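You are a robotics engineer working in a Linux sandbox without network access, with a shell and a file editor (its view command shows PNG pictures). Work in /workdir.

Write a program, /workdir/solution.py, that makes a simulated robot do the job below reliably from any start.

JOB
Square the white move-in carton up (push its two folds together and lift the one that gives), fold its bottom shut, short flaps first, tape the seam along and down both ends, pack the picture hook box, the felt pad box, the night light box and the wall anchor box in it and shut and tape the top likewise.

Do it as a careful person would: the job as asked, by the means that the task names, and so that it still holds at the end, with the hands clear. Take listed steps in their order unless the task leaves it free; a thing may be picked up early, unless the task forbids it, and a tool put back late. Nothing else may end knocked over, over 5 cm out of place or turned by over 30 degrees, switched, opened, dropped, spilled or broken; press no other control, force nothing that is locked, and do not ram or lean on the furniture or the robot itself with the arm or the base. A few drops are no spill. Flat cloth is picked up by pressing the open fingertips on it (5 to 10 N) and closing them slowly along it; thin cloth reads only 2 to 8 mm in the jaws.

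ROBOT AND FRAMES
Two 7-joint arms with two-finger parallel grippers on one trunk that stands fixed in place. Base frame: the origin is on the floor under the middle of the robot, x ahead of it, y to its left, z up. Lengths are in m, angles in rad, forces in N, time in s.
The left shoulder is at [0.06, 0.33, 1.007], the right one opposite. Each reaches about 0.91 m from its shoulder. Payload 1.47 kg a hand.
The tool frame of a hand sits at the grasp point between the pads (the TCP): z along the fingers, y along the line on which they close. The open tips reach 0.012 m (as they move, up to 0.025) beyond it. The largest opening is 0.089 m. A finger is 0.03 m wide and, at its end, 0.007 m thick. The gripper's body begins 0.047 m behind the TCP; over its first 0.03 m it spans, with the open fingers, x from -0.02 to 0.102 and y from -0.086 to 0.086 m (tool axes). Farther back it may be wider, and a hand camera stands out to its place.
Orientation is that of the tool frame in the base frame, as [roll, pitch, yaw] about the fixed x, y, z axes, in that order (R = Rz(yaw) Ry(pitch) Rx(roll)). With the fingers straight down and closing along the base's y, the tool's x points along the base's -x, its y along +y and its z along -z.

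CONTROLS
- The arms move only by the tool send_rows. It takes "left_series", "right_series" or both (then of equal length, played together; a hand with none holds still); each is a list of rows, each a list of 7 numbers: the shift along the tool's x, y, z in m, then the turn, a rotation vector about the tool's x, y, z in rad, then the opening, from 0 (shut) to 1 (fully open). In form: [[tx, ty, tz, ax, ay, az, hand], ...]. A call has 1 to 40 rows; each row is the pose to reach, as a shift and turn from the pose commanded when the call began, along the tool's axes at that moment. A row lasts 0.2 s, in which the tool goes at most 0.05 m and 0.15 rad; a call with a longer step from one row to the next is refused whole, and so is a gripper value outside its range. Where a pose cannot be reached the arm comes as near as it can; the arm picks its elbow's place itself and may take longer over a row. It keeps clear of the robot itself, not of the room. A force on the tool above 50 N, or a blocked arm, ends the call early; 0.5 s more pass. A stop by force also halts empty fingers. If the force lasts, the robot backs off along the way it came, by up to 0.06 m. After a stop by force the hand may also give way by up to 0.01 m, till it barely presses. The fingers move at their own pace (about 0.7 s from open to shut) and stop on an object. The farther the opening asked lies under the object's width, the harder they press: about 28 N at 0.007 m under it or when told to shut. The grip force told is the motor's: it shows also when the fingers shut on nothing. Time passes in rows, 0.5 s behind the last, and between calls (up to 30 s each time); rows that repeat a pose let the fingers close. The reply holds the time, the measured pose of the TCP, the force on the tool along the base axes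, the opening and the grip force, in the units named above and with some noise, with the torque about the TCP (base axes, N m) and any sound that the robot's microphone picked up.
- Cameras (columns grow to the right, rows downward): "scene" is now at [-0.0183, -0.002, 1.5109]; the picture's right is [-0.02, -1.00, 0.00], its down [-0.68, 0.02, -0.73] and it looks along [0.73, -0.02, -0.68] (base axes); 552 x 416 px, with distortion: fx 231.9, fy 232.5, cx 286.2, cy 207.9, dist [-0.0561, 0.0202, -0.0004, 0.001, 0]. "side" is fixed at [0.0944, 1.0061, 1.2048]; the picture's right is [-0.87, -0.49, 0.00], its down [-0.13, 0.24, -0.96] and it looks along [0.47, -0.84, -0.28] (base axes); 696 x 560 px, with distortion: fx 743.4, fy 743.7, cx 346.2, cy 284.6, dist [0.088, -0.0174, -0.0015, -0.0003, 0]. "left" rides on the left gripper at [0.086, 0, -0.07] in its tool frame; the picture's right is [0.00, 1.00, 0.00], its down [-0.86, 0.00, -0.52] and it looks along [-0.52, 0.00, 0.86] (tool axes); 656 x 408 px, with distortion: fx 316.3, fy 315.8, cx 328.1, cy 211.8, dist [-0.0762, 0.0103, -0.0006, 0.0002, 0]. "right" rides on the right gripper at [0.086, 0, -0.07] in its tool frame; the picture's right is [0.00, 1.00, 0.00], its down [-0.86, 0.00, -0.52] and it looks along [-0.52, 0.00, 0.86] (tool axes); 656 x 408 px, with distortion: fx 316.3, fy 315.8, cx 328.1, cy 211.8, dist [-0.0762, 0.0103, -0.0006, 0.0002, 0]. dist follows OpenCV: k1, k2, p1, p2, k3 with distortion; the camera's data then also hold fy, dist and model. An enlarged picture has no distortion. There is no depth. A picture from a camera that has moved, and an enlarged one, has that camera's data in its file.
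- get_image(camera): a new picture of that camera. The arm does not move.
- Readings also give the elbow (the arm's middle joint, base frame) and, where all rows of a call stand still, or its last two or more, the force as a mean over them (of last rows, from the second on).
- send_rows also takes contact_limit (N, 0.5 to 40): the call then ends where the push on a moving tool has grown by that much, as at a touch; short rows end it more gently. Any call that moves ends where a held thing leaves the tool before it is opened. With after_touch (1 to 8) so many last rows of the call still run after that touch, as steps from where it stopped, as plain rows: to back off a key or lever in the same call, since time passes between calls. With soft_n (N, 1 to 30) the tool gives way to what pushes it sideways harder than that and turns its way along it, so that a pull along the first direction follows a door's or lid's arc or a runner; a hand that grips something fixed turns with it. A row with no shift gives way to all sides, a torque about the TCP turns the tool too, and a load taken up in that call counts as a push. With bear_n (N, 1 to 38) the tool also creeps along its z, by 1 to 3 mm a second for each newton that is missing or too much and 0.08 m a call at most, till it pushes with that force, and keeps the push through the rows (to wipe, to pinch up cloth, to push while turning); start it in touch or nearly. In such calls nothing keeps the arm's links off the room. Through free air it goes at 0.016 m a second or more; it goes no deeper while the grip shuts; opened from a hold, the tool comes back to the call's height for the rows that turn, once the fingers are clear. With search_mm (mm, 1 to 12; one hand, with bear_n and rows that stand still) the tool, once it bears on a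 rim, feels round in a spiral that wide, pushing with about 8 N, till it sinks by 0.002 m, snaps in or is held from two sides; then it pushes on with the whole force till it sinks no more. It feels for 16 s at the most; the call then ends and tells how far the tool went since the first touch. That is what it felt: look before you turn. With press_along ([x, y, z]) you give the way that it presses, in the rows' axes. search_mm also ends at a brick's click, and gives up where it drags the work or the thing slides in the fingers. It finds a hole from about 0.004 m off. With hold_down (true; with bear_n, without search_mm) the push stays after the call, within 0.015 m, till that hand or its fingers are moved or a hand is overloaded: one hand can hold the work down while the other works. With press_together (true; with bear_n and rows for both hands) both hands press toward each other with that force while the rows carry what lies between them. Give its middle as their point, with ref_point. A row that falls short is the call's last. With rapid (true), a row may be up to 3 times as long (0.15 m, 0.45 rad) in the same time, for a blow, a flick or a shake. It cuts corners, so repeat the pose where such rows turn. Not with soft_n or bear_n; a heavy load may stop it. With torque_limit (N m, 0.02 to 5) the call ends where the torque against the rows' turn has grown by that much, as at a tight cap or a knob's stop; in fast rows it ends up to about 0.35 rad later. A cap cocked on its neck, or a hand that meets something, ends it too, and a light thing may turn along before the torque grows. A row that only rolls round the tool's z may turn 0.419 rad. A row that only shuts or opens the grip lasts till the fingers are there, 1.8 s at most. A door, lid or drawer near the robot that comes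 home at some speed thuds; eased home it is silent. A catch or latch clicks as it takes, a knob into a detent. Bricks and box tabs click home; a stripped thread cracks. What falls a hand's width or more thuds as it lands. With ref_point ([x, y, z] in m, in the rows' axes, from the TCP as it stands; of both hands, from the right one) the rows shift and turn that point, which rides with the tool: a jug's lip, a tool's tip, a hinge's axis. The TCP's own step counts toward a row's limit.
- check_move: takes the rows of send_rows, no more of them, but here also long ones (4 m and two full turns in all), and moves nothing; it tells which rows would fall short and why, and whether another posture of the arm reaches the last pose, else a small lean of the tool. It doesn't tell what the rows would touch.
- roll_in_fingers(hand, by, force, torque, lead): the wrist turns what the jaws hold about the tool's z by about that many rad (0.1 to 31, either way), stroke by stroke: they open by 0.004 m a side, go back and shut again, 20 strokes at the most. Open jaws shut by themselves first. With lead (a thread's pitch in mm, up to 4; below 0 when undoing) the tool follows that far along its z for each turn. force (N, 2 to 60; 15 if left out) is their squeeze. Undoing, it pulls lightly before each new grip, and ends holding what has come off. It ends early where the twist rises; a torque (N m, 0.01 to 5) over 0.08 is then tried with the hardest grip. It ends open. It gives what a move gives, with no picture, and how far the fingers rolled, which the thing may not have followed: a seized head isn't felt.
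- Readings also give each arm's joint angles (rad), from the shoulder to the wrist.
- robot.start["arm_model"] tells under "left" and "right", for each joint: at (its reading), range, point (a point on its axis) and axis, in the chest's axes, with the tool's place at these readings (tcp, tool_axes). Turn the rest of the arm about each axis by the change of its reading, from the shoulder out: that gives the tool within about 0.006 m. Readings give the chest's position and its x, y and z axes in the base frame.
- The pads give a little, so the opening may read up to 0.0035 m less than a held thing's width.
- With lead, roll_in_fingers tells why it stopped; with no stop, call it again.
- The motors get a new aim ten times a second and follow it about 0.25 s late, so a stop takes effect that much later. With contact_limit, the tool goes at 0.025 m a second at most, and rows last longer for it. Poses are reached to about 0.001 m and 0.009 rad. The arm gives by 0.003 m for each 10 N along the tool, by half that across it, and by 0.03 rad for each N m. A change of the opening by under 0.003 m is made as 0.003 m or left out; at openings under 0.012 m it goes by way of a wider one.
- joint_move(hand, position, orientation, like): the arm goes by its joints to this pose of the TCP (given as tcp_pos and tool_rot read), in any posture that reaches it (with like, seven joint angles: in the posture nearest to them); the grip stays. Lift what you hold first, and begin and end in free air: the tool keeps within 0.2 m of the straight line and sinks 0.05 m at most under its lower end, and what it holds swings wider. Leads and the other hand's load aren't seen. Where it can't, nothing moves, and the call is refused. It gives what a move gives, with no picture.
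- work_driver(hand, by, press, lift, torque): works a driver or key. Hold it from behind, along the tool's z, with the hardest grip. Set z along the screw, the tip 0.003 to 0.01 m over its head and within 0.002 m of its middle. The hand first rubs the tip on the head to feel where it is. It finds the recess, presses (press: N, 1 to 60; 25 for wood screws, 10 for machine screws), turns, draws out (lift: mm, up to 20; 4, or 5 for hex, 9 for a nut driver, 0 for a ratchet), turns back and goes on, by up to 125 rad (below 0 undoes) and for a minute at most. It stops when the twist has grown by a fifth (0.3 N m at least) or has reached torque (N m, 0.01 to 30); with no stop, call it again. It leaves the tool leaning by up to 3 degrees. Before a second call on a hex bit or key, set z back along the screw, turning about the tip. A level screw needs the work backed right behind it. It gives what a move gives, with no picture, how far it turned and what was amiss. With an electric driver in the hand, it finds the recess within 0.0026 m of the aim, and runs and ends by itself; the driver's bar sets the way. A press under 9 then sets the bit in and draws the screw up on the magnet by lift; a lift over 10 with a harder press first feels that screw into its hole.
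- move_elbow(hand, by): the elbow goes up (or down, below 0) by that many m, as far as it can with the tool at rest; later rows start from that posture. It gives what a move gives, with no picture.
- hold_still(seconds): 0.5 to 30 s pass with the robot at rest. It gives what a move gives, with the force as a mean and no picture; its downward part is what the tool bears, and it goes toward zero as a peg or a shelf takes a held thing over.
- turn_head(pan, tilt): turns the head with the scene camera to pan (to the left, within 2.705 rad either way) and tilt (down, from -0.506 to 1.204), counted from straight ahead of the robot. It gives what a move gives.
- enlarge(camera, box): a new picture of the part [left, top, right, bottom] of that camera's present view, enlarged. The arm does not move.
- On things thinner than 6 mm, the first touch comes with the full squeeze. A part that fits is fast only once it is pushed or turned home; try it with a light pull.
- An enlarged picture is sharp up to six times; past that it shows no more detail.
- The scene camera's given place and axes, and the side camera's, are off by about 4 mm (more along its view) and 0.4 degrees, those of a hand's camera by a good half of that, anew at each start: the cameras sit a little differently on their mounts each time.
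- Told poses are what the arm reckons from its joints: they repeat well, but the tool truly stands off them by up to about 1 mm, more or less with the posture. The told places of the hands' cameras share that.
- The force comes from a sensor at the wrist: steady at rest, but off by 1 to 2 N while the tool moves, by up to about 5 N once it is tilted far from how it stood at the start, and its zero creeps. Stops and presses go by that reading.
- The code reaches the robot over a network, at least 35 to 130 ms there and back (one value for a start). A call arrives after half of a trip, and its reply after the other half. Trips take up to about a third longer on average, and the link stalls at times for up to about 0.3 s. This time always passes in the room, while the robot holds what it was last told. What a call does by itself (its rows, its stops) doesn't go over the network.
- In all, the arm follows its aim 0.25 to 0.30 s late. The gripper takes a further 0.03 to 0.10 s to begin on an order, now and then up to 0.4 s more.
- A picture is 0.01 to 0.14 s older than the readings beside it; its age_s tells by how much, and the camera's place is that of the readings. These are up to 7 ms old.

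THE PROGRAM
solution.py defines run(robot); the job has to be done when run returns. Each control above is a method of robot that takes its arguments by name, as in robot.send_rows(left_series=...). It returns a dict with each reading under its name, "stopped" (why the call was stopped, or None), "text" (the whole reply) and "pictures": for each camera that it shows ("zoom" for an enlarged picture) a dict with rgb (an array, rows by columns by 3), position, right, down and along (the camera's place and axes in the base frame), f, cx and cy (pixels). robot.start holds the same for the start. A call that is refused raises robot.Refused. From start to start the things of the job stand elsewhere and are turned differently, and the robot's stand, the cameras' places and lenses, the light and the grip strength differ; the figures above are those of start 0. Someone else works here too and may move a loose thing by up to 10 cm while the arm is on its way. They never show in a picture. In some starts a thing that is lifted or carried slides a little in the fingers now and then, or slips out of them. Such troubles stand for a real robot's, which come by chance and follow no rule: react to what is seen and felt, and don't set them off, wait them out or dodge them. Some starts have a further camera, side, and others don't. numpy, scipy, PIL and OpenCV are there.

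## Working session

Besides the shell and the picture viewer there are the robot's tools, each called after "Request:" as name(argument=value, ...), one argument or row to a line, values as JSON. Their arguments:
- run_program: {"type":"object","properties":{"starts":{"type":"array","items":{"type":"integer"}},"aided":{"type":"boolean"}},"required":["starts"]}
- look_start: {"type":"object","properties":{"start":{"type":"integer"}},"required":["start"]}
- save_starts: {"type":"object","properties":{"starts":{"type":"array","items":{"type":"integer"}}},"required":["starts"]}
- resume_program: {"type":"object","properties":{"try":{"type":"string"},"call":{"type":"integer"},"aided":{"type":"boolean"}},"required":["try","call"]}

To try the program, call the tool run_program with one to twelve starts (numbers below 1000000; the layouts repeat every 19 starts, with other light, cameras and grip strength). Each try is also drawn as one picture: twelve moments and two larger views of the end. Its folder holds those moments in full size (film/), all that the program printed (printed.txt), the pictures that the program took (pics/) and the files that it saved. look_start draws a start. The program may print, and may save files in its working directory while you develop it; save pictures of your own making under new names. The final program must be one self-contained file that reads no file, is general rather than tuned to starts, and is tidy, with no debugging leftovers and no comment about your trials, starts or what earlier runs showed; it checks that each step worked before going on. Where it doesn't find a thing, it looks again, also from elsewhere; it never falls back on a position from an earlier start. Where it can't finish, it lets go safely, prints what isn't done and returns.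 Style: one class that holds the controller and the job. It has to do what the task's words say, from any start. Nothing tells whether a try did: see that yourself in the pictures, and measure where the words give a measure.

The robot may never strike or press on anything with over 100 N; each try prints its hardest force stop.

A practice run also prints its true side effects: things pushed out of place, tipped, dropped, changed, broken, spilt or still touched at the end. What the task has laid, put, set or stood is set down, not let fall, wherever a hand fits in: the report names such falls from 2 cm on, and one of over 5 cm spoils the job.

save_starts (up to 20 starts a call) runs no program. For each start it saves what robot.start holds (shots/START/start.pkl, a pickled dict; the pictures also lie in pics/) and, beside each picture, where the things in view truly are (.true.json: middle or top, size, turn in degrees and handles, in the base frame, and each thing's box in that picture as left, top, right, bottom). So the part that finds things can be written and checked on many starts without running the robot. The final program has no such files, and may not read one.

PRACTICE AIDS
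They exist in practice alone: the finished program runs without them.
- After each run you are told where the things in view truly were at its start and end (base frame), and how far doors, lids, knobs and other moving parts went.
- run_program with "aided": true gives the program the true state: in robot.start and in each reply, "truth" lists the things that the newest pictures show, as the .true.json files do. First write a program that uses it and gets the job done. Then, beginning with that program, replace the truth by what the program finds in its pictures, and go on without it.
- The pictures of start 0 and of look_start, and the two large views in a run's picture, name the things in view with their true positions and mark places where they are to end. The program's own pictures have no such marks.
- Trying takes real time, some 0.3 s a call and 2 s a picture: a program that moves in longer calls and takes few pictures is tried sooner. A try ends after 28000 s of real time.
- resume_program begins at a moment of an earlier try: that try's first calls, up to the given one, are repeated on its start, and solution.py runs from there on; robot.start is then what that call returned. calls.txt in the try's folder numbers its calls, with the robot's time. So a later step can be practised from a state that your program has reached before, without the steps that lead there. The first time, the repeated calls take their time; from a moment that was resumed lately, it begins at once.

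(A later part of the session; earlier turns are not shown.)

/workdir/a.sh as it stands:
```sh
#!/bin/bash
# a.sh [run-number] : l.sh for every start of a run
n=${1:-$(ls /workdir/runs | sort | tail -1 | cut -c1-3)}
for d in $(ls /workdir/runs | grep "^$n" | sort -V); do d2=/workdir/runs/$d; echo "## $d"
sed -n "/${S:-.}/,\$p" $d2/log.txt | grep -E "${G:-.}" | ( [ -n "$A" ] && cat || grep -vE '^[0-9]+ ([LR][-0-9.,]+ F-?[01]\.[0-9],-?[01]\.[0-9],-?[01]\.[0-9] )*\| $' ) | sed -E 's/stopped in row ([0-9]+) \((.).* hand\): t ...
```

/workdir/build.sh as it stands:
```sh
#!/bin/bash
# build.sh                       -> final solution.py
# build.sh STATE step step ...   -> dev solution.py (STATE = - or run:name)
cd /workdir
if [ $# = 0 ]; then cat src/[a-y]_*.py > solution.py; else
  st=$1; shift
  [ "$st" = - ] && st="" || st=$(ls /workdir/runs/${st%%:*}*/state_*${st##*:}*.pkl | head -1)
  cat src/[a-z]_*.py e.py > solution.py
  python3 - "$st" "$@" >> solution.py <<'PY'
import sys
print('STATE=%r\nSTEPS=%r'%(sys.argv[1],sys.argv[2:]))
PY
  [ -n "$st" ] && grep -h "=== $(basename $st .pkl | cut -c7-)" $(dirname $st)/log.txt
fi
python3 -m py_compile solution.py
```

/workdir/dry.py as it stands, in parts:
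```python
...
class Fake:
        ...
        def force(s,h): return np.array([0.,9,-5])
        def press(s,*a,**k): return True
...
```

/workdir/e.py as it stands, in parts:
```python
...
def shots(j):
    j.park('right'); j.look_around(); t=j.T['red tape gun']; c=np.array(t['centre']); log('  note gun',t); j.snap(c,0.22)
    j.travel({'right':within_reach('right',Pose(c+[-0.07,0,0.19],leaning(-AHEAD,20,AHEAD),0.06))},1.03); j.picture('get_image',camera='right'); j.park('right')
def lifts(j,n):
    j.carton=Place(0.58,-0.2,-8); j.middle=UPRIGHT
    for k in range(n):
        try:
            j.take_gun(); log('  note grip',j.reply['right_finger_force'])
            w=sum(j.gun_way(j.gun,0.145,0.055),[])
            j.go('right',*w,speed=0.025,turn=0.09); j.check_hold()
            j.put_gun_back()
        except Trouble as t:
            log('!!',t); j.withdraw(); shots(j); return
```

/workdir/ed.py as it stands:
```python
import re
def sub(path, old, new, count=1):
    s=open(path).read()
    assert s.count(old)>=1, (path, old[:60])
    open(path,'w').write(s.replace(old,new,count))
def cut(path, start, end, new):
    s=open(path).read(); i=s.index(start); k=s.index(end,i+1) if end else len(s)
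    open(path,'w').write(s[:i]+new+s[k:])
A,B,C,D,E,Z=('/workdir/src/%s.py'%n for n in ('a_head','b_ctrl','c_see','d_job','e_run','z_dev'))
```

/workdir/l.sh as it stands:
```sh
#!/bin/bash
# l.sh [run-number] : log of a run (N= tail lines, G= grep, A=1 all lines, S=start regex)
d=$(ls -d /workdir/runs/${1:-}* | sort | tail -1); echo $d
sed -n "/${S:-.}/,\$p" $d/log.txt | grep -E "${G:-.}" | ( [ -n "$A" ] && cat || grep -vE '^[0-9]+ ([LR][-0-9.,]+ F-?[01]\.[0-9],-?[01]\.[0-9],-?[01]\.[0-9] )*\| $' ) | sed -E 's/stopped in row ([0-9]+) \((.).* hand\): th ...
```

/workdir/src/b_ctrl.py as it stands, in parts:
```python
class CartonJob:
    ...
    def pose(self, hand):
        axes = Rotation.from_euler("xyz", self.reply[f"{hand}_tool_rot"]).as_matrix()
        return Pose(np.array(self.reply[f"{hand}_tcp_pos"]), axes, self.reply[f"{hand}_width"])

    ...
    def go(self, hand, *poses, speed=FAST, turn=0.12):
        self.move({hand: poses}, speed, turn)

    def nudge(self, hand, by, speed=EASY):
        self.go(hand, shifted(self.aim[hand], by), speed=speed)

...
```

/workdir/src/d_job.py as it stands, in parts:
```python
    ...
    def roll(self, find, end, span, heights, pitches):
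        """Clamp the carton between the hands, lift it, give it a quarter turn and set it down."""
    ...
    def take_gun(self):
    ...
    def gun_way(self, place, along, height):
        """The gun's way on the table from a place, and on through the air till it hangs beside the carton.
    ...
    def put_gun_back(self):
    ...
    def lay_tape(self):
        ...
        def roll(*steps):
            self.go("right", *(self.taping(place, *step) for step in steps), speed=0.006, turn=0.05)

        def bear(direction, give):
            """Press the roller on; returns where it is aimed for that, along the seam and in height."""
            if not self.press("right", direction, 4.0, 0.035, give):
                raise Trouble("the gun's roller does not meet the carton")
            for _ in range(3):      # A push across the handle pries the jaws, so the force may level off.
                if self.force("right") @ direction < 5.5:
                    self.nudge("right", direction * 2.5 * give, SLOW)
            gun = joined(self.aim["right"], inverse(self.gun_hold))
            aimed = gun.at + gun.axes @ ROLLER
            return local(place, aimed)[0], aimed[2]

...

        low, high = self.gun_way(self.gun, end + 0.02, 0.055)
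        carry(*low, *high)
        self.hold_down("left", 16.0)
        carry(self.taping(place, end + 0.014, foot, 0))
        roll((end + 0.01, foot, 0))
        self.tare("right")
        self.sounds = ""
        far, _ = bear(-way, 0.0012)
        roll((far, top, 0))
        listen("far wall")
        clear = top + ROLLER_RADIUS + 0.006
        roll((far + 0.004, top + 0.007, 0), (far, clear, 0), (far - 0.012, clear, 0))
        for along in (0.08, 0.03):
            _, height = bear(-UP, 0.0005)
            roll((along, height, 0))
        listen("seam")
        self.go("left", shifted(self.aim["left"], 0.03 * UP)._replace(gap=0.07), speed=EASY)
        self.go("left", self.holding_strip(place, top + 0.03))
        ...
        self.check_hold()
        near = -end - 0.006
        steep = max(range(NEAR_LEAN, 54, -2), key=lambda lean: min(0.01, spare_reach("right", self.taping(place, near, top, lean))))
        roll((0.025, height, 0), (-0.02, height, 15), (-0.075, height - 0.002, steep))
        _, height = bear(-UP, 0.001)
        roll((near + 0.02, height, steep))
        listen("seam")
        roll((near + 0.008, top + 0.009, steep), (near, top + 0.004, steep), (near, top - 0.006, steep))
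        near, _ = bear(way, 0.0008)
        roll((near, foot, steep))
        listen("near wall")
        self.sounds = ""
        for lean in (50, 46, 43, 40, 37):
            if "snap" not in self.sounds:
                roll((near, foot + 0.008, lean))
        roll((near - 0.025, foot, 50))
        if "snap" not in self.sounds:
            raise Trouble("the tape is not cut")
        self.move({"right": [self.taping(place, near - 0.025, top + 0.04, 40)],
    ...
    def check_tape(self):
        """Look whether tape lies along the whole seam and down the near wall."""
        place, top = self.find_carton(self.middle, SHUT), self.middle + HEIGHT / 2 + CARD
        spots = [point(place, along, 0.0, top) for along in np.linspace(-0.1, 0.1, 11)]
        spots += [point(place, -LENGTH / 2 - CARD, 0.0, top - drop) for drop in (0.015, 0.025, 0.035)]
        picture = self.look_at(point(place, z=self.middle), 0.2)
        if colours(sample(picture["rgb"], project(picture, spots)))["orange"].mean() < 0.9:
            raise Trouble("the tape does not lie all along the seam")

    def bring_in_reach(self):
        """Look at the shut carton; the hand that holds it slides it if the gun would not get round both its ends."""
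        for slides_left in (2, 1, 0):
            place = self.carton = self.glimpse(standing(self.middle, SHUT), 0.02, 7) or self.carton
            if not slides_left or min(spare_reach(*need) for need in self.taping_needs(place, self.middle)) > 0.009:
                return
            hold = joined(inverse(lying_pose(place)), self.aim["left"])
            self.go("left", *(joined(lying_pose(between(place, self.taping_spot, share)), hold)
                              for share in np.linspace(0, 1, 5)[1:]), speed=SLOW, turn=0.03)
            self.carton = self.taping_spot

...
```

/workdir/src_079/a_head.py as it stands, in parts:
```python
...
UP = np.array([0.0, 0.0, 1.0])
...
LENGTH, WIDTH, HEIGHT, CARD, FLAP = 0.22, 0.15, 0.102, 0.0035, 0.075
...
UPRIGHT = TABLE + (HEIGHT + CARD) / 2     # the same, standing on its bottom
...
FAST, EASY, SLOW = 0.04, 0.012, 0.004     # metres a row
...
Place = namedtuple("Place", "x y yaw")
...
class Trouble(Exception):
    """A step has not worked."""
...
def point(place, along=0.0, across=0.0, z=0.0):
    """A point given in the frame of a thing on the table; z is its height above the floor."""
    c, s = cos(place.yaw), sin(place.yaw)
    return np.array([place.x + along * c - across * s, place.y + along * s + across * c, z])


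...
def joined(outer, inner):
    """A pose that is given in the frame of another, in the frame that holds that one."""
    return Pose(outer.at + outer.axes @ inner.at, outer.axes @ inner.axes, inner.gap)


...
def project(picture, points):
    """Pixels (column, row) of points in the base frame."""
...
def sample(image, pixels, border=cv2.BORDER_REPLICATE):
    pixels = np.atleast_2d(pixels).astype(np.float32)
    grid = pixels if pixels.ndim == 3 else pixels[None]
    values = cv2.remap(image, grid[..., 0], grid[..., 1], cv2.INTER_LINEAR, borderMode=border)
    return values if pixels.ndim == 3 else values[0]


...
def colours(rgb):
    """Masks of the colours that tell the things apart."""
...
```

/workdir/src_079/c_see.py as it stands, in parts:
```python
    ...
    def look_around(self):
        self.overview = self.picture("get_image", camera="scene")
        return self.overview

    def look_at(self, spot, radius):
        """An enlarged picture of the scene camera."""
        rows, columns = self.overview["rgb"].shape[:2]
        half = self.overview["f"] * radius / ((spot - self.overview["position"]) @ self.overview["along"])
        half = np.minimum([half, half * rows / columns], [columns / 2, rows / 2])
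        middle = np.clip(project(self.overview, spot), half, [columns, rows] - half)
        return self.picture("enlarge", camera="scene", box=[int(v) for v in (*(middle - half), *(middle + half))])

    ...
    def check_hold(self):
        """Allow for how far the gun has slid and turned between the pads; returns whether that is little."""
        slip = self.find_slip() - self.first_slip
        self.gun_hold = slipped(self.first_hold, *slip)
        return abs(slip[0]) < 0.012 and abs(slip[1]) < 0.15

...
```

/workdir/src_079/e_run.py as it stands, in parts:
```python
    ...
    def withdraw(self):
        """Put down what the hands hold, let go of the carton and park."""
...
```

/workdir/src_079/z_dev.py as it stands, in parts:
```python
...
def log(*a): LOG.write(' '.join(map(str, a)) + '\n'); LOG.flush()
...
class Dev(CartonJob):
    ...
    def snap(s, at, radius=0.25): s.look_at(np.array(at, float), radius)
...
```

```bash
cd /workdir && ls -l --time-style=+%H:%M runs/080_*/log.txt | awk '{print $6,$7}' | tr '\n' ' '; python3 - <<'E'
from ed import *
cut(D,"        def bear(direction, give):","            gun = joined(self.aim",'''        def bear(direction, give, least=5.5):
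            """Press the roller on; returns where it is aimed for that, along the seam and in height."""
            if not (3.2 < self.force("right") @ direction < 8.0 or self.press("right", direction, 4.0, 0.035, give)):
                raise Trouble("the gun's roller does not meet the carton")
            for _ in range(3):      # A push across the handle pries the jaws, so the force may level off.
                if self.force("right") @ direction < least:
                    self.nudge("right", direction * 2.5 * give, SLOW)
''')
sub(D,'''        far, _ = bear(-way, 0.0012)
        roll((far, top, 0))
''','''        for height, least in (((foot + top) / 2, 5.5), (top, 4.2)):
            far, _ = bear(-way, 0.0012, least)
            roll((far, height, 0))
''')
sub(D,'''        near, _ = bear(way, 0.0008)
        roll((near, foot, steep))
''','''        for height, least in zip(np.linspace(top - 0.016, foot, 4), (5.5, 5.0, 4.5, 4.5)):
            near, _ = bear(way, 0.0008, least)
            roll((near, height, steep))
''')
cut(D,"        spots = [point(place, along, 0.0, top)","    def bring_in_reach",'''        seam = [point(place, along, 0.0, top) for along in np.linspace(-0.1, 0.1, 11)]
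        wall = [point(place, -LENGTH / 2 - CARD, 0.0, top - drop) for drop in (0.018, 0.028, 0.038)]
        picture = self.look_at(point(place, z=self.middle), 0.2)
        for name, spots in (("along the seam", seam), ("down the near wall", wall)):
            if colours(sample(picture["rgb"], project(picture, spots)))["orange"].mean() < 0.9:
                raise Trouble(f"the tape does not lie all {name}")

''')
cut('/workdir/e.py',"def lifts(j,n):",None,'''def lifts(j,n):
    j.carton=Place(0.63,-0.15,-14); j.middle=UPRIGHT
    for k in range(n):
        try:
            j.take_gun(); t0=j.reply['clock']; j.carton=Place(0.6,-0.3,-14)
            w=sum(j.gun_way(j.gun,0.145,0.055),[])
            j.go('right',*w,speed=0.025,turn=0.09); j.check_hold()
            for _ in range(3): j.nudge('right',0.002*UP)
            log('  note lift',k,'t=%.1f'%(j.reply['clock']-t0))
            j.put_gun_back()
        except Trouble as t:
            log('!!',t,k,'t=%.1f'%(j.reply['clock']-t0),j.held); j.snap(j.pose('right').at,0.3); j.withdraw(); j.look_around(); g=j.T['red tape gun']; log('  note gun',g['centre'],g.get('yaw'),g.get('tilt'))
            if g.get('tilt',0)>20 or abs(g.get('yaw',0))>60: shots(j); return
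''')
E
grep -c . runs/075_start*/log.txt | tr '\n' ' '; G='!!|grip' W=120 ./a.sh 075 | uniq -c | awk '/##|!!/{print} !/##|!!/{n+=$1} /!!/{print n; n=0} /##/{print "prev",n; n=0}'; ./build.sh - 0:1 'lifts(j,24)'
```

```text
08:26 runs/080_start24/log.txt 08:26 runs/080_start34/log.txt 08:26 runs/080_start37/log.txt 08:25 runs/080_start38/log.txt 08:26 runs/080_start39/log.txt 08:26 runs/080_start42/log.txt 08:26 runs/080_start45/log.txt 08:26 runs/080_start49/log.txt runs/075_start0/log.txt:122 runs/075_start11/log.txt:123 runs/075_start4/log.txt:120 runs/075_start5/log.txt:62       1 ## 075_start0
prev 
      1 ## 075_start4
prev 7
      1 ## 075_start5
prev 7
      1 !! the tape gun has slipped out of the right hand
3
      1 ## 075_start11
prev 0
```

Request:
run_program(
  starts=[0,4,5,11,19],
  aided=true,
)

```text
start 0: the program ran to its end; ended at 923 s after 404 calls; force stops 0; side effects: none; picture: runs/081_start0/film.png
truly, at the start (base frame, m): white move-in carton middle [0.69, -0.23, 0.742], turned -90.0 degrees; picture hook box middle [0.805, 0.281, 0.766], turned -172.0 degrees; white move-in carton inside top [0.645, -0.23, 0.818], turned -90.0 degrees; felt pad box middle [0.69, 0.264, 0.763], turned -172.0 degrees; night light box middle [0.82, 0.182, 0.768], turned -172.0 degrees; wall anchor box middle [0.705, 0.165, 0.765], turned -172.0 degrees; white move-in carton left bottom flap middle [0.605, -0.195, 0.748], turned to 0.0 degrees (shut 90.0, open 0.0); white move-in carton front bottom flap middle [0.601, -0.23, 0.742], turned to 0.0 degrees (shut 90.0, open 0.0); white move-in carton back bottom flap middle [0.601, -0.38, 0.751], turned to 0.0 degrees (shut 90.0, open 0.0); white move-in carton right bottom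 flap middle [0.605, -0.415, 0.744], turned to -0.0 degrees (shut 90.0, open 0.0); white move-in carton left wall middle [0.69, -0.195, 0.748], turned to 2.0 degrees (shut 90.0, open 0.0); white move-in carton back wall middle [0.69, -0.38, 0.751], turned to 178.0 degrees (shut 90.0, open 0.0); white move-in carton left top flap middle [0.775, -0.195, 0.748], turned to 0.0 degrees (shut 90.0, open 0.0); white move-in carton front top flap middle [0.779, -0.23, 0.742], turned to 0.0 degrees (shut 90.0, open 0.0); white move-in carton back top flap middle [0.779, -0.38, 0.751], turned to 0.0 degrees (shut 90.0, open 0.0); spares board middle [0.755, 0.223, 0.744], turned -172.0 degrees
truly, at the end (base frame, m): white move-in carton middle [0.69, -0.23, 0.742], turned -90.0 degrees; picture hook box middle [0.805, 0.281, 0.766], turned -172.0 degrees; white move-in carton inside top [0.645, -0.23, 0.818], turned -90.0 degrees; felt pad box middle [0.69, 0.264, 0.763], turned -172.0 degrees; night light box middle [0.82, 0.182, 0.768], turned -172.0 degrees; wall anchor box middle [0.705, 0.165, 0.765], turned -172.0 degrees; red tape gun middle [0.72, -0.573, 0.769], turned 1.0 degrees; white move-in carton right wall middle [0.69, -0.415, 0.744], turned to 2.0 degrees (shut 90.0, open 0.0); white move-in carton right bottom flap middle [0.605, -0.415, 0.744], turned to -0.0 degrees (shut 90.0, open 0.0); white move-in carton right top flap middle [0.775, -0.415, 0.744], turned to -0.0 degrees (shut 90.0, open 0.0); white move-in carton back wall middle [0.69, -0.38, 0.751], turned to 178.0 degrees (shut 90.0, open 0.0); white move-in carton back bottom flap middle [0.601, -0.38, 0.751], turned to 0.0 degrees (shut 90.0, open 0.0); white move-in carton back top flap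 middle [0.779, -0.38, 0.751], turned to 0.0 degrees (shut 90.0, open 0.0); white move-in carton front bottom flap middle [0.601, -0.23, 0.742], turned to 0.0 degrees (shut 90.0, open 0.0); white move-in carton front top flap middle [0.779, -0.23, 0.742], turned to 0.0 degrees (shut 90.0, open 0.0); orange crew t-shirt middle [1.041, -0.712, 0.786], its own corners (two of the hem, then the upper outer ends) [[1.083, -0.613, 0.742], [1.065, -0.645, 0.741], [1.001, -0.615, 0.771], [1.015, -0.616, 0.744]], the middle of its top edge [1.02, -0.77, 0.819], 12% lying open
truly, parts that move: white move-in carton left bottom flap turns from 90 (shut) to 0 (open) degrees: 0 at the start, 0 to 0 on the way, 0 at the end; white move-in carton front bottom flap turns from 90 (shut) to 0 (open) degrees: 0 at the start, 0 to 0 on the way, 0 at the end; white move-in carton back bottom flap turns from 90 (shut) to 0 (open) degrees: 0 at the start, 0 to 0 on the way, 0 at the end; white move-in carton right bottom flap turns from 90 (shut) to 0 (open) degrees: -0 at the start, -0 to -0 on the way, -0 at the end; white move-in carton left wall turns from 90 (shut) to 0 (open) degrees: 2 at the start, 2 to 2 on the way, 2 at the end; white move-in carton back wall turns from 90 (shut) to 0 (open) degrees: 178 at the start, 178 to 178 on the way, 178 at the end; white move-in carton left top flap turns from 90 (shut) to 0 (open) degrees: 0 at the start, 0 to 0 on the way, 0 at the end; white move-in carton front top flap turns from 90 (shut) to 0 (open) degrees: 0 at the start, 0 to 0 on the way, 0 at the end

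start 4: the program ran to its end; ended at 868 s after 397 calls; force stops 0; side effects: none; picture: runs/081_start4/film.png
truly, at the start (base frame, m): white move-in carton middle [0.628, -0.256, 0.742], turned -120.0 degrees; picture hook box middle [0.729, 0.182, 0.766], turned 109.0 degrees; white move-in carton inside top [0.59, -0.234, 0.818], turned -120.0 degrees; felt pad box middle [0.691, 0.292, 0.763], turned 109.0 degrees; night light box middle [0.635, 0.149, 0.768], turned 109.0 degrees; wall anchor box middle [0.596, 0.258, 0.765], turned 109.0 degrees; white move-in carton back bottom flap middle [0.476, -0.342, 0.751], turned to 0.0 degrees (shut 90.0, open 0.0); white move-in carton front bottom flap middle [0.552, -0.212, 0.742], turned to 0.0 degrees (shut 90.0, open 0.0); white move-in carton left bottom flap middle [0.573, -0.183, 0.748], turned to 0.0 degrees (shut 90.0, open 0.0); white move-in carton right bottom flap middle [0.462, -0.374, 0.744], turned to -0.0 degrees (shut 90.0, open 0.0); white move-in carton back wall middle [0.553, -0.386, 0.751], turned to 178.0 degrees (shut 90.0, open 0.0); white move-in carton left wall middle [0.646, -0.226, 0.748], turned to 2.0 degrees (shut 90.0, open 0.0); white move-in carton back top flap middle [0.63, -0.431, 0.751], turned to 0.0 degrees (shut 90.0, open 0.0)
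truly, at the end (base frame, m): white move-in carton middle [0.645, -0.221, 0.742], turned -121.0 degrees; picture hook box middle [0.729, 0.182, 0.766], turned 109.0 degrees; white move-in carton inside top [0.607, -0.198, 0.818], turned -121.0 degrees; felt pad box middle [0.691, 0.292, 0.763], turned 109.0 degrees; night light box middle [0.635, 0.149, 0.768], turned 109.0 degrees; wall anchor box middle [0.596, 0.258, 0.765], turned 109.0 degrees; red tape gun middle [0.618, -0.572, 0.769], turned -14.0 degrees; white move-in carton right top flap middle [0.621, -0.423, 0.745], turned to 0.3 degrees (shut 90.0, open 0.0); white move-in carton back top flap middle [0.643, -0.395, 0.751], turned to 0.0 degrees (shut 90.0, open 0.0); white move-in carton right wall middle [0.549, -0.379, 0.744], turned to 2.0 degrees (shut 90.0, open 0.0); white move-in carton back wall middle [0.567, -0.349, 0.751], turned to 178.0 degrees (shut 90.0, open 0.0); white move-in carton right bottom flap middle [0.476, -0.335, 0.744], turned to -0.1 degrees (shut 90.0, open 0.0); white move-in carton back bottom flap middle [0.491, -0.303, 0.751], turned to 0.5 degrees (shut 90.0, open 0.0); white move-in carton front top flap middle [0.721, -0.267, 0.742], turned to 0.3 degrees (shut 90.0, open 0.0); white move-in carton left top flap middle [0.736, -0.235, 0.748], turned to -0.3 degrees (shut 90.0, open 0.0); orange crew t-shirt middle [0.941, -0.712, 0.786], its own corners (two of the hem, then the upper outer ends) [[0.983, -0.613, 0.742], [0.965, -0.645, 0.741], [0.901, -0.615, 0.771], [0.915, -0.616, 0.744]], the middle of its top edge [0.92, -0.77, 0.819], 12% lying open
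truly, parts that move: white move-in carton back bottom flap turns from 90 (shut) to 0 (open) degrees: 0 at the start, 0 to 0.5 on the way, 0.5 at the end; white move-in carton front bottom flap turns from 90 (shut) to 0 (open) degrees: 0 at the start, 0 to 0.4 on the way, 0.2 at the end; white move-in carton left bottom flap turns from 90 (shut) to 0 (open) degrees: 0 at the start, 0 to 0.3 on the way, 0.2 at the end; white move-in carton right bottom flap turns from 90 (shut) to 0 (open) degrees: -0 at the start, -0.1 to 0.1 on the way, -0.1 at the end; white move-in carton back wall turns from 90 (shut) to 0 (open) degrees: 178 at the start, 178 to 178 on the way, 178 at the end; white move-in carton left wall turns from 90 (shut) to 0 (open) degrees: 2 at the start, 2 to 2 on the way, 2 at the end; white move-in carton back top flap turns from 90 (shut) to 0 (open) degrees: 0 at the start, 0 to 0.5 on the way, 0 at the end; white move-in carton front top flap turns from 90 (shut) to 0 (open) degrees: 0 at the start, 0 to 0.7 on the way, 0.3 at the end

start 5: the program ran to its end; ended at 820 s after 356 calls; force stops 0; side effects: none; picture: runs/081_start5/film.png
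truly, at the start (base frame, m): picture hook box middle [0.794, 0.209, 0.766], turned -127.0 degrees; white move-in carton inside top [0.591, -0.152, 0.818], turned -87.0 degrees; felt pad box middle [0.724, 0.117, 0.763], turned -127.0 degrees; night light box middle [0.874, 0.149, 0.768], turned -127.0 degrees; wall anchor box middle [0.804, 0.056, 0.765], turned -127.0 degrees; white move-in carton back bottom flap middle [0.554, -0.304, 0.751], turned to 0.0 degrees (shut 90.0, open 0.0); white move-in carton right bottom flap middle [0.559, -0.339, 0.744], turned to -0.0 degrees (shut 90.0, open 0.0); white move-in carton front bottom flap middle [0.547, -0.154, 0.742], turned to 0.0 degrees (shut 90.0, open 0.0); white move-in carton left bottom flap middle [0.549, -0.119, 0.748], turned to 0.0 degrees (shut 90.0, open 0.0); white move-in carton back wall middle [0.643, -0.3, 0.751], turned to 178.0 degrees (shut 90.0, open 0.0); white move-in carton right wall middle [0.644, -0.335, 0.744], turned to 2.0 degrees (shut 90.0, open 0.0); white move-in carton left wall middle [0.634, -0.115, 0.748], turned to 2.0 degrees (shut 90.0, open 0.0)
truly, at the end (base frame, m): picture hook box middle [0.794, 0.209, 0.766], turned -127.0 degrees; white move-in carton inside top [0.591, -0.152, 0.818], turned -87.0 degrees; felt pad box middle [0.724, 0.117, 0.763], turned -127.0 degrees; night light box middle [0.874, 0.149, 0.768], turned -127.0 degrees; wall anchor box middle [0.804, 0.056, 0.765], turned -127.0 degrees
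truly, parts that move: white move-in carton back bottom flap turns from 90 (shut) to 0 (open) degrees: 0 at the start, 0 to 0 on the way, 0 at the end; white move-in carton right bottom flap turns from 90 (shut) to 0 (open) degrees: -0 at the start, -0 to -0 on the way, -0 at the end; white move-in carton front bottom flap turns from 90 (shut) to 0 (open) degrees: 0 at the start, 0 to 0 on the way, 0 at the end; white move-in carton left bottom flap turns from 90 (shut) to 0 (open) degrees: 0 at the start, 0 to 0 on the way, 0 at the end; white move-in carton back wall turns from 90 (shut) to 0 (open) degrees: 178 at the start, 178 to 178 on the way, 178 at the end; white move-in carton right wall turns from 90 (shut) to 0 (open) degrees: 2 at the start, 2 to 2 on the way, 2 at the end; white move-in carton left wall turns from 90 (shut) to 0 (open) degrees: 2 at the start, 2 to 2 on the way, 2 at the end; white move-in carton back top flap turns from 90 (shut) to 0 (open) degrees: 0 at the start, 0 to 0 on the way, 0 at the end

start 11: the program ran to its end; ended at 986 s after 410 calls; force stops 0; side effects: none; picture: runs/081_start11/film.png
truly, at the start (base frame, m): white move-in carton middle [0.59, -0.28, 0.742], turned -90.0 degrees; picture hook box middle [0.538, 0.032, 0.766], turned -79.0 degrees; white move-in carton inside top [0.545, -0.28, 0.818], turned -90.0 degrees; felt pad box middle [0.559, -0.082, 0.763], turned -79.0 degrees; night light box middle [0.636, 0.05, 0.768], turned -79.0 degrees; wall anchor box middle [0.657, -0.064, 0.765], turned -79.0 degrees; white move-in carton front bottom flap middle [0.501, -0.28, 0.742], turned to 0.0 degrees (shut 90.0, open 0.0); white move-in carton left bottom flap middle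 [0.505, -0.245, 0.748], turned to 0.0 degrees (shut 90.0, open 0.0); white move-in carton back bottom flap middle [0.501, -0.43, 0.751], turned to 0.0 degrees (shut 90.0, open 0.0); white move-in carton left wall middle [0.59, -0.245, 0.748], turned to 2.0 degrees (shut 90.0, open 0.0); white move-in carton right bottom flap middle [0.505, -0.465, 0.744], turned to -0.0 degrees (shut 90.0, open 0.0); spares board middle [0.598, -0.016, 0.744], turned -79.0 degrees; white move-in carton back wall middle [0.59, -0.43, 0.751], turned to 178.0 degrees (shut 90.0, open 0.0); white move-in carton left top flap middle [0.675, -0.245, 0.748], turned to 0.0 degrees (shut 90.0, open 0.0); white move-in carton front top flap middle [0.679, -0.28, 0.742], turned to 0.0 degrees (shut 90.0, open 0.0); white move-in carton back top flap middle [0.679, -0.43, 0.751], turned to 0.0 degrees (shut 90.0, open 0.0)
truly, at the end (base frame, m): white move-in carton middle [0.578, -0.251, 0.742], turned -82.0 degrees; picture hook box middle [0.538, 0.032, 0.766], turned -79.0 degrees; white move-in carton inside top [0.534, -0.257, 0.818], turned -82.0 degrees; felt pad box middle [0.559, -0.082, 0.763], turned -79.0 degrees; night light box middle [0.636, 0.05, 0.768], turned -79.0 degrees; wall anchor box middle [0.657, -0.064, 0.765], turned -79.0 degrees; red tape gun middle [0.603, -0.617, 0.769], turned 14.0 degrees; white move-in carton right bottom flap middle [0.518, -0.445, 0.744], turned to -0.0 degrees (shut 90.0, open 0.0); white move-in carton right wall middle [0.602, -0.434, 0.744], turned to 2.0 degrees (shut 90.0, open 0.0); white move-in carton back bottom flap middle [0.509, -0.411, 0.751], turned to 0.0 degrees (shut 90.0, open 0.0); white move-in carton back wall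 middle [0.598, -0.399, 0.751], turned to 178.0 degrees (shut 90.0, open 0.0); white move-in carton back top flap middle [0.686, -0.388, 0.751], turned to 0.0 degrees (shut 90.0, open 0.0); orange crew t-shirt middle [0.941, -0.762, 0.786], its own corners (two of the hem, then the upper outer ends) [[0.983, -0.663, 0.742], [0.965, -0.695, 0.741], [0.901, -0.665, 0.771], [0.915, -0.666, 0.744]], the middle of its top edge [0.92, -0.82, 0.819], 12% lying open; white move-in carton front bottom flap middle [0.49, -0.262, 0.742], turned to -0.0 degrees (shut 90.0, open 0.0); white move-in carton front top flap middle [0.666, -0.239, 0.742], turned to 0.0 degrees (shut 90.0, open 0.0); white move-in carton left bottom flap middle [0.489, -0.227, 0.748], turned to 0.0 degrees (shut 90.0, open 0.0)
truly, parts that move: white move-in carton front bottom flap turns from 90 (shut) to 0 (open) degrees: 0 at the start, 0 to 0 on the way, -0 at the end; white move-in carton left bottom flap turns from 90 (shut) to 0 (open) degrees: 0 at the start, 0 to 0 on the way, 0 at the end; white move-in carton back bottom flap turns from 90 (shut) to 0 (open) degrees: 0 at the start, 0 to 0 on the way, 0 at the end; white move-in carton left wall turns from 90 (shut) to 0 (open) degrees: 2 at the start, 2 to 2 on the way, 2 at the end; white move-in carton right bottom flap turns from 90 (shut) to 0 (open) degrees: -0 at the start, -0 to -0 on the way, -0 at the end; white move-in carton back wall turns from 90 (shut) to 0 (open) degrees: 178 at the start, 178 to 178 on the way, 178 at the end; white move-in carton left top flap turns from 90 (shut) to 0 (open) degrees: 0 at the start, 0 to 0 on the way, 0 at the end; white move-in carton front top flap turns from 90 (shut) to 0 (open) degrees: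 0 at the start, 0 to 0 on the way, 0 at the end

start 19: the program ran to its end; ended at 927 s after 403 calls; force stops 0; side effects: none; picture: runs/081_start19/film.png
truly, at the start (base frame, m): white move-in carton middle [0.69, -0.23, 0.742], turned -90.0 degrees; picture hook box middle [0.805, 0.281, 0.766], turned -172.0 degrees; white move-in carton inside top [0.645, -0.23, 0.818], turned -90.0 degrees; felt pad box middle [0.69, 0.264, 0.763], turned -172.0 degrees; night light box middle [0.82, 0.182, 0.768], turned -172.0 degrees; wall anchor box middle [0.705, 0.165, 0.765], turned -172.0 degrees; white move-in carton front bottom flap middle [0.601, -0.23, 0.742], turned to 0.0 degrees (shut 90.0, open 0.0); white move-in carton left bottom flap middle [0.605, -0.195, 0.748], turned to 0.0 degrees (shut 90.0, open 0.0); white move-in carton back bottom flap middle [0.601, -0.38, 0.751], turned to 0.0 degrees (shut 90.0, open 0.0); white move-in carton right bottom flap middle [0.605, -0.415, 0.744], turned to -0.0 degrees (shut 90.0, open 0.0); white move-in carton left wall middle [0.69, -0.195, 0.748], turned to 2.0 degrees (shut 90.0, open 0.0); white move-in carton back wall middle [0.69, -0.38, 0.751], turned to 178.0 degrees (shut 90.0, open 0.0); white move-in carton left top flap middle [0.775, -0.195, 0.748], turned to 0.0 degrees (shut 90.0, open 0.0); white move-in carton front top flap middle [0.779, -0.23, 0.742], turned to 0.0 degrees (shut 90.0, open 0.0)
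truly, at the end (base frame, m): white move-in carton middle [0.69, -0.23, 0.742], turned -90.0 degrees; picture hook box middle [0.805, 0.281, 0.766], turned -172.0 degrees; white move-in carton inside top [0.645, -0.23, 0.818], turned -90.0 degrees; felt pad box middle [0.69, 0.264, 0.763], turned -172.0 degrees; night light box middle [0.82, 0.182, 0.768], turned -172.0 degrees; wall anchor box middle [0.705, 0.165, 0.765], turned -172.0 degrees; red tape gun middle [0.718, -0.577, 0.769], turned 1.0 degrees; white move-in carton right wall middle [0.69, -0.415, 0.744], turned to 2.0 degrees (shut 90.0, open 0.0); white move-in carton right bottom flap middle [0.605, -0.415, 0.744], turned to -0.0 degrees (shut 90.0, open 0.0); white move-in carton right top flap middle [0.775, -0.415, 0.744], turned to -0.0 degrees (shut 90.0, open 0.0); white move-in carton back wall middle [0.69, -0.38, 0.751], turned to 178.0 degrees (shut 90.0, open 0.0); white move-in carton back bottom flap middle [0.601, -0.38, 0.751], turned to 0.0 degrees (shut 90.0, open 0.0); white move-in carton back top flap middle [0.779, -0.38, 0.751], turned to 0.0 degrees (shut 90.0, open 0.0); white move-in carton front bottom flap middle [0.601, -0.23, 0.742], turned to 0.0 degrees (shut 90.0, open 0.0); white move-in carton front top flap middle [0.779, -0.23, 0.742], turned to 0.0 degrees (shut 90.0, open 0.0); orange crew t-shirt middle [1.041, -0.712, 0.786], its own corners (two of the hem, then the upper outer ends) [[1.083, -0.613, 0.742], [1.065, -0.645, 0.741], [1.001, -0.615, 0.771], [1.015, -0.616, 0.744]], the middle of its top edge [1.02, -0.77, 0.819], 12% lying open
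truly, parts that move: white move-in carton front bottom flap turns from 90 (shut) to 0 (open) degrees: 0 at the start, 0 to 0 on the way, 0 at the end; white move-in carton left bottom flap turns from 90 (shut) to 0 (open) degrees: 0 at the start, 0 to 0 on the way, 0 at the end; white move-in carton back bottom flap turns from 90 (shut) to 0 (open) degrees: 0 at the start, 0 to 0 on the way, 0 at the end; white move-in carton right bottom flap turns from 90 (shut) to 0 (open) degrees: -0 at the start, -0 to -0 on the way, -0 at the end; white move-in carton left wall turns from 90 (shut) to 0 (open) degrees: 2 at the start, 2 to 2 on the way, 2 at the end; white move-in carton back wall turns from 90 (shut) to 0 (open) degrees: 178 at the start, 178 to 178 on the way, 178 at the end; white move-in carton left top flap turns from 90 (shut) to 0 (open) degrees: 0 at the start, 0 to 0 on the way, 0 at the end; white move-in carton front top flap turns from 90 (shut) to 0 (open) degrees: 0 at the start, 0 to 0 on the way, 0 at the end
```

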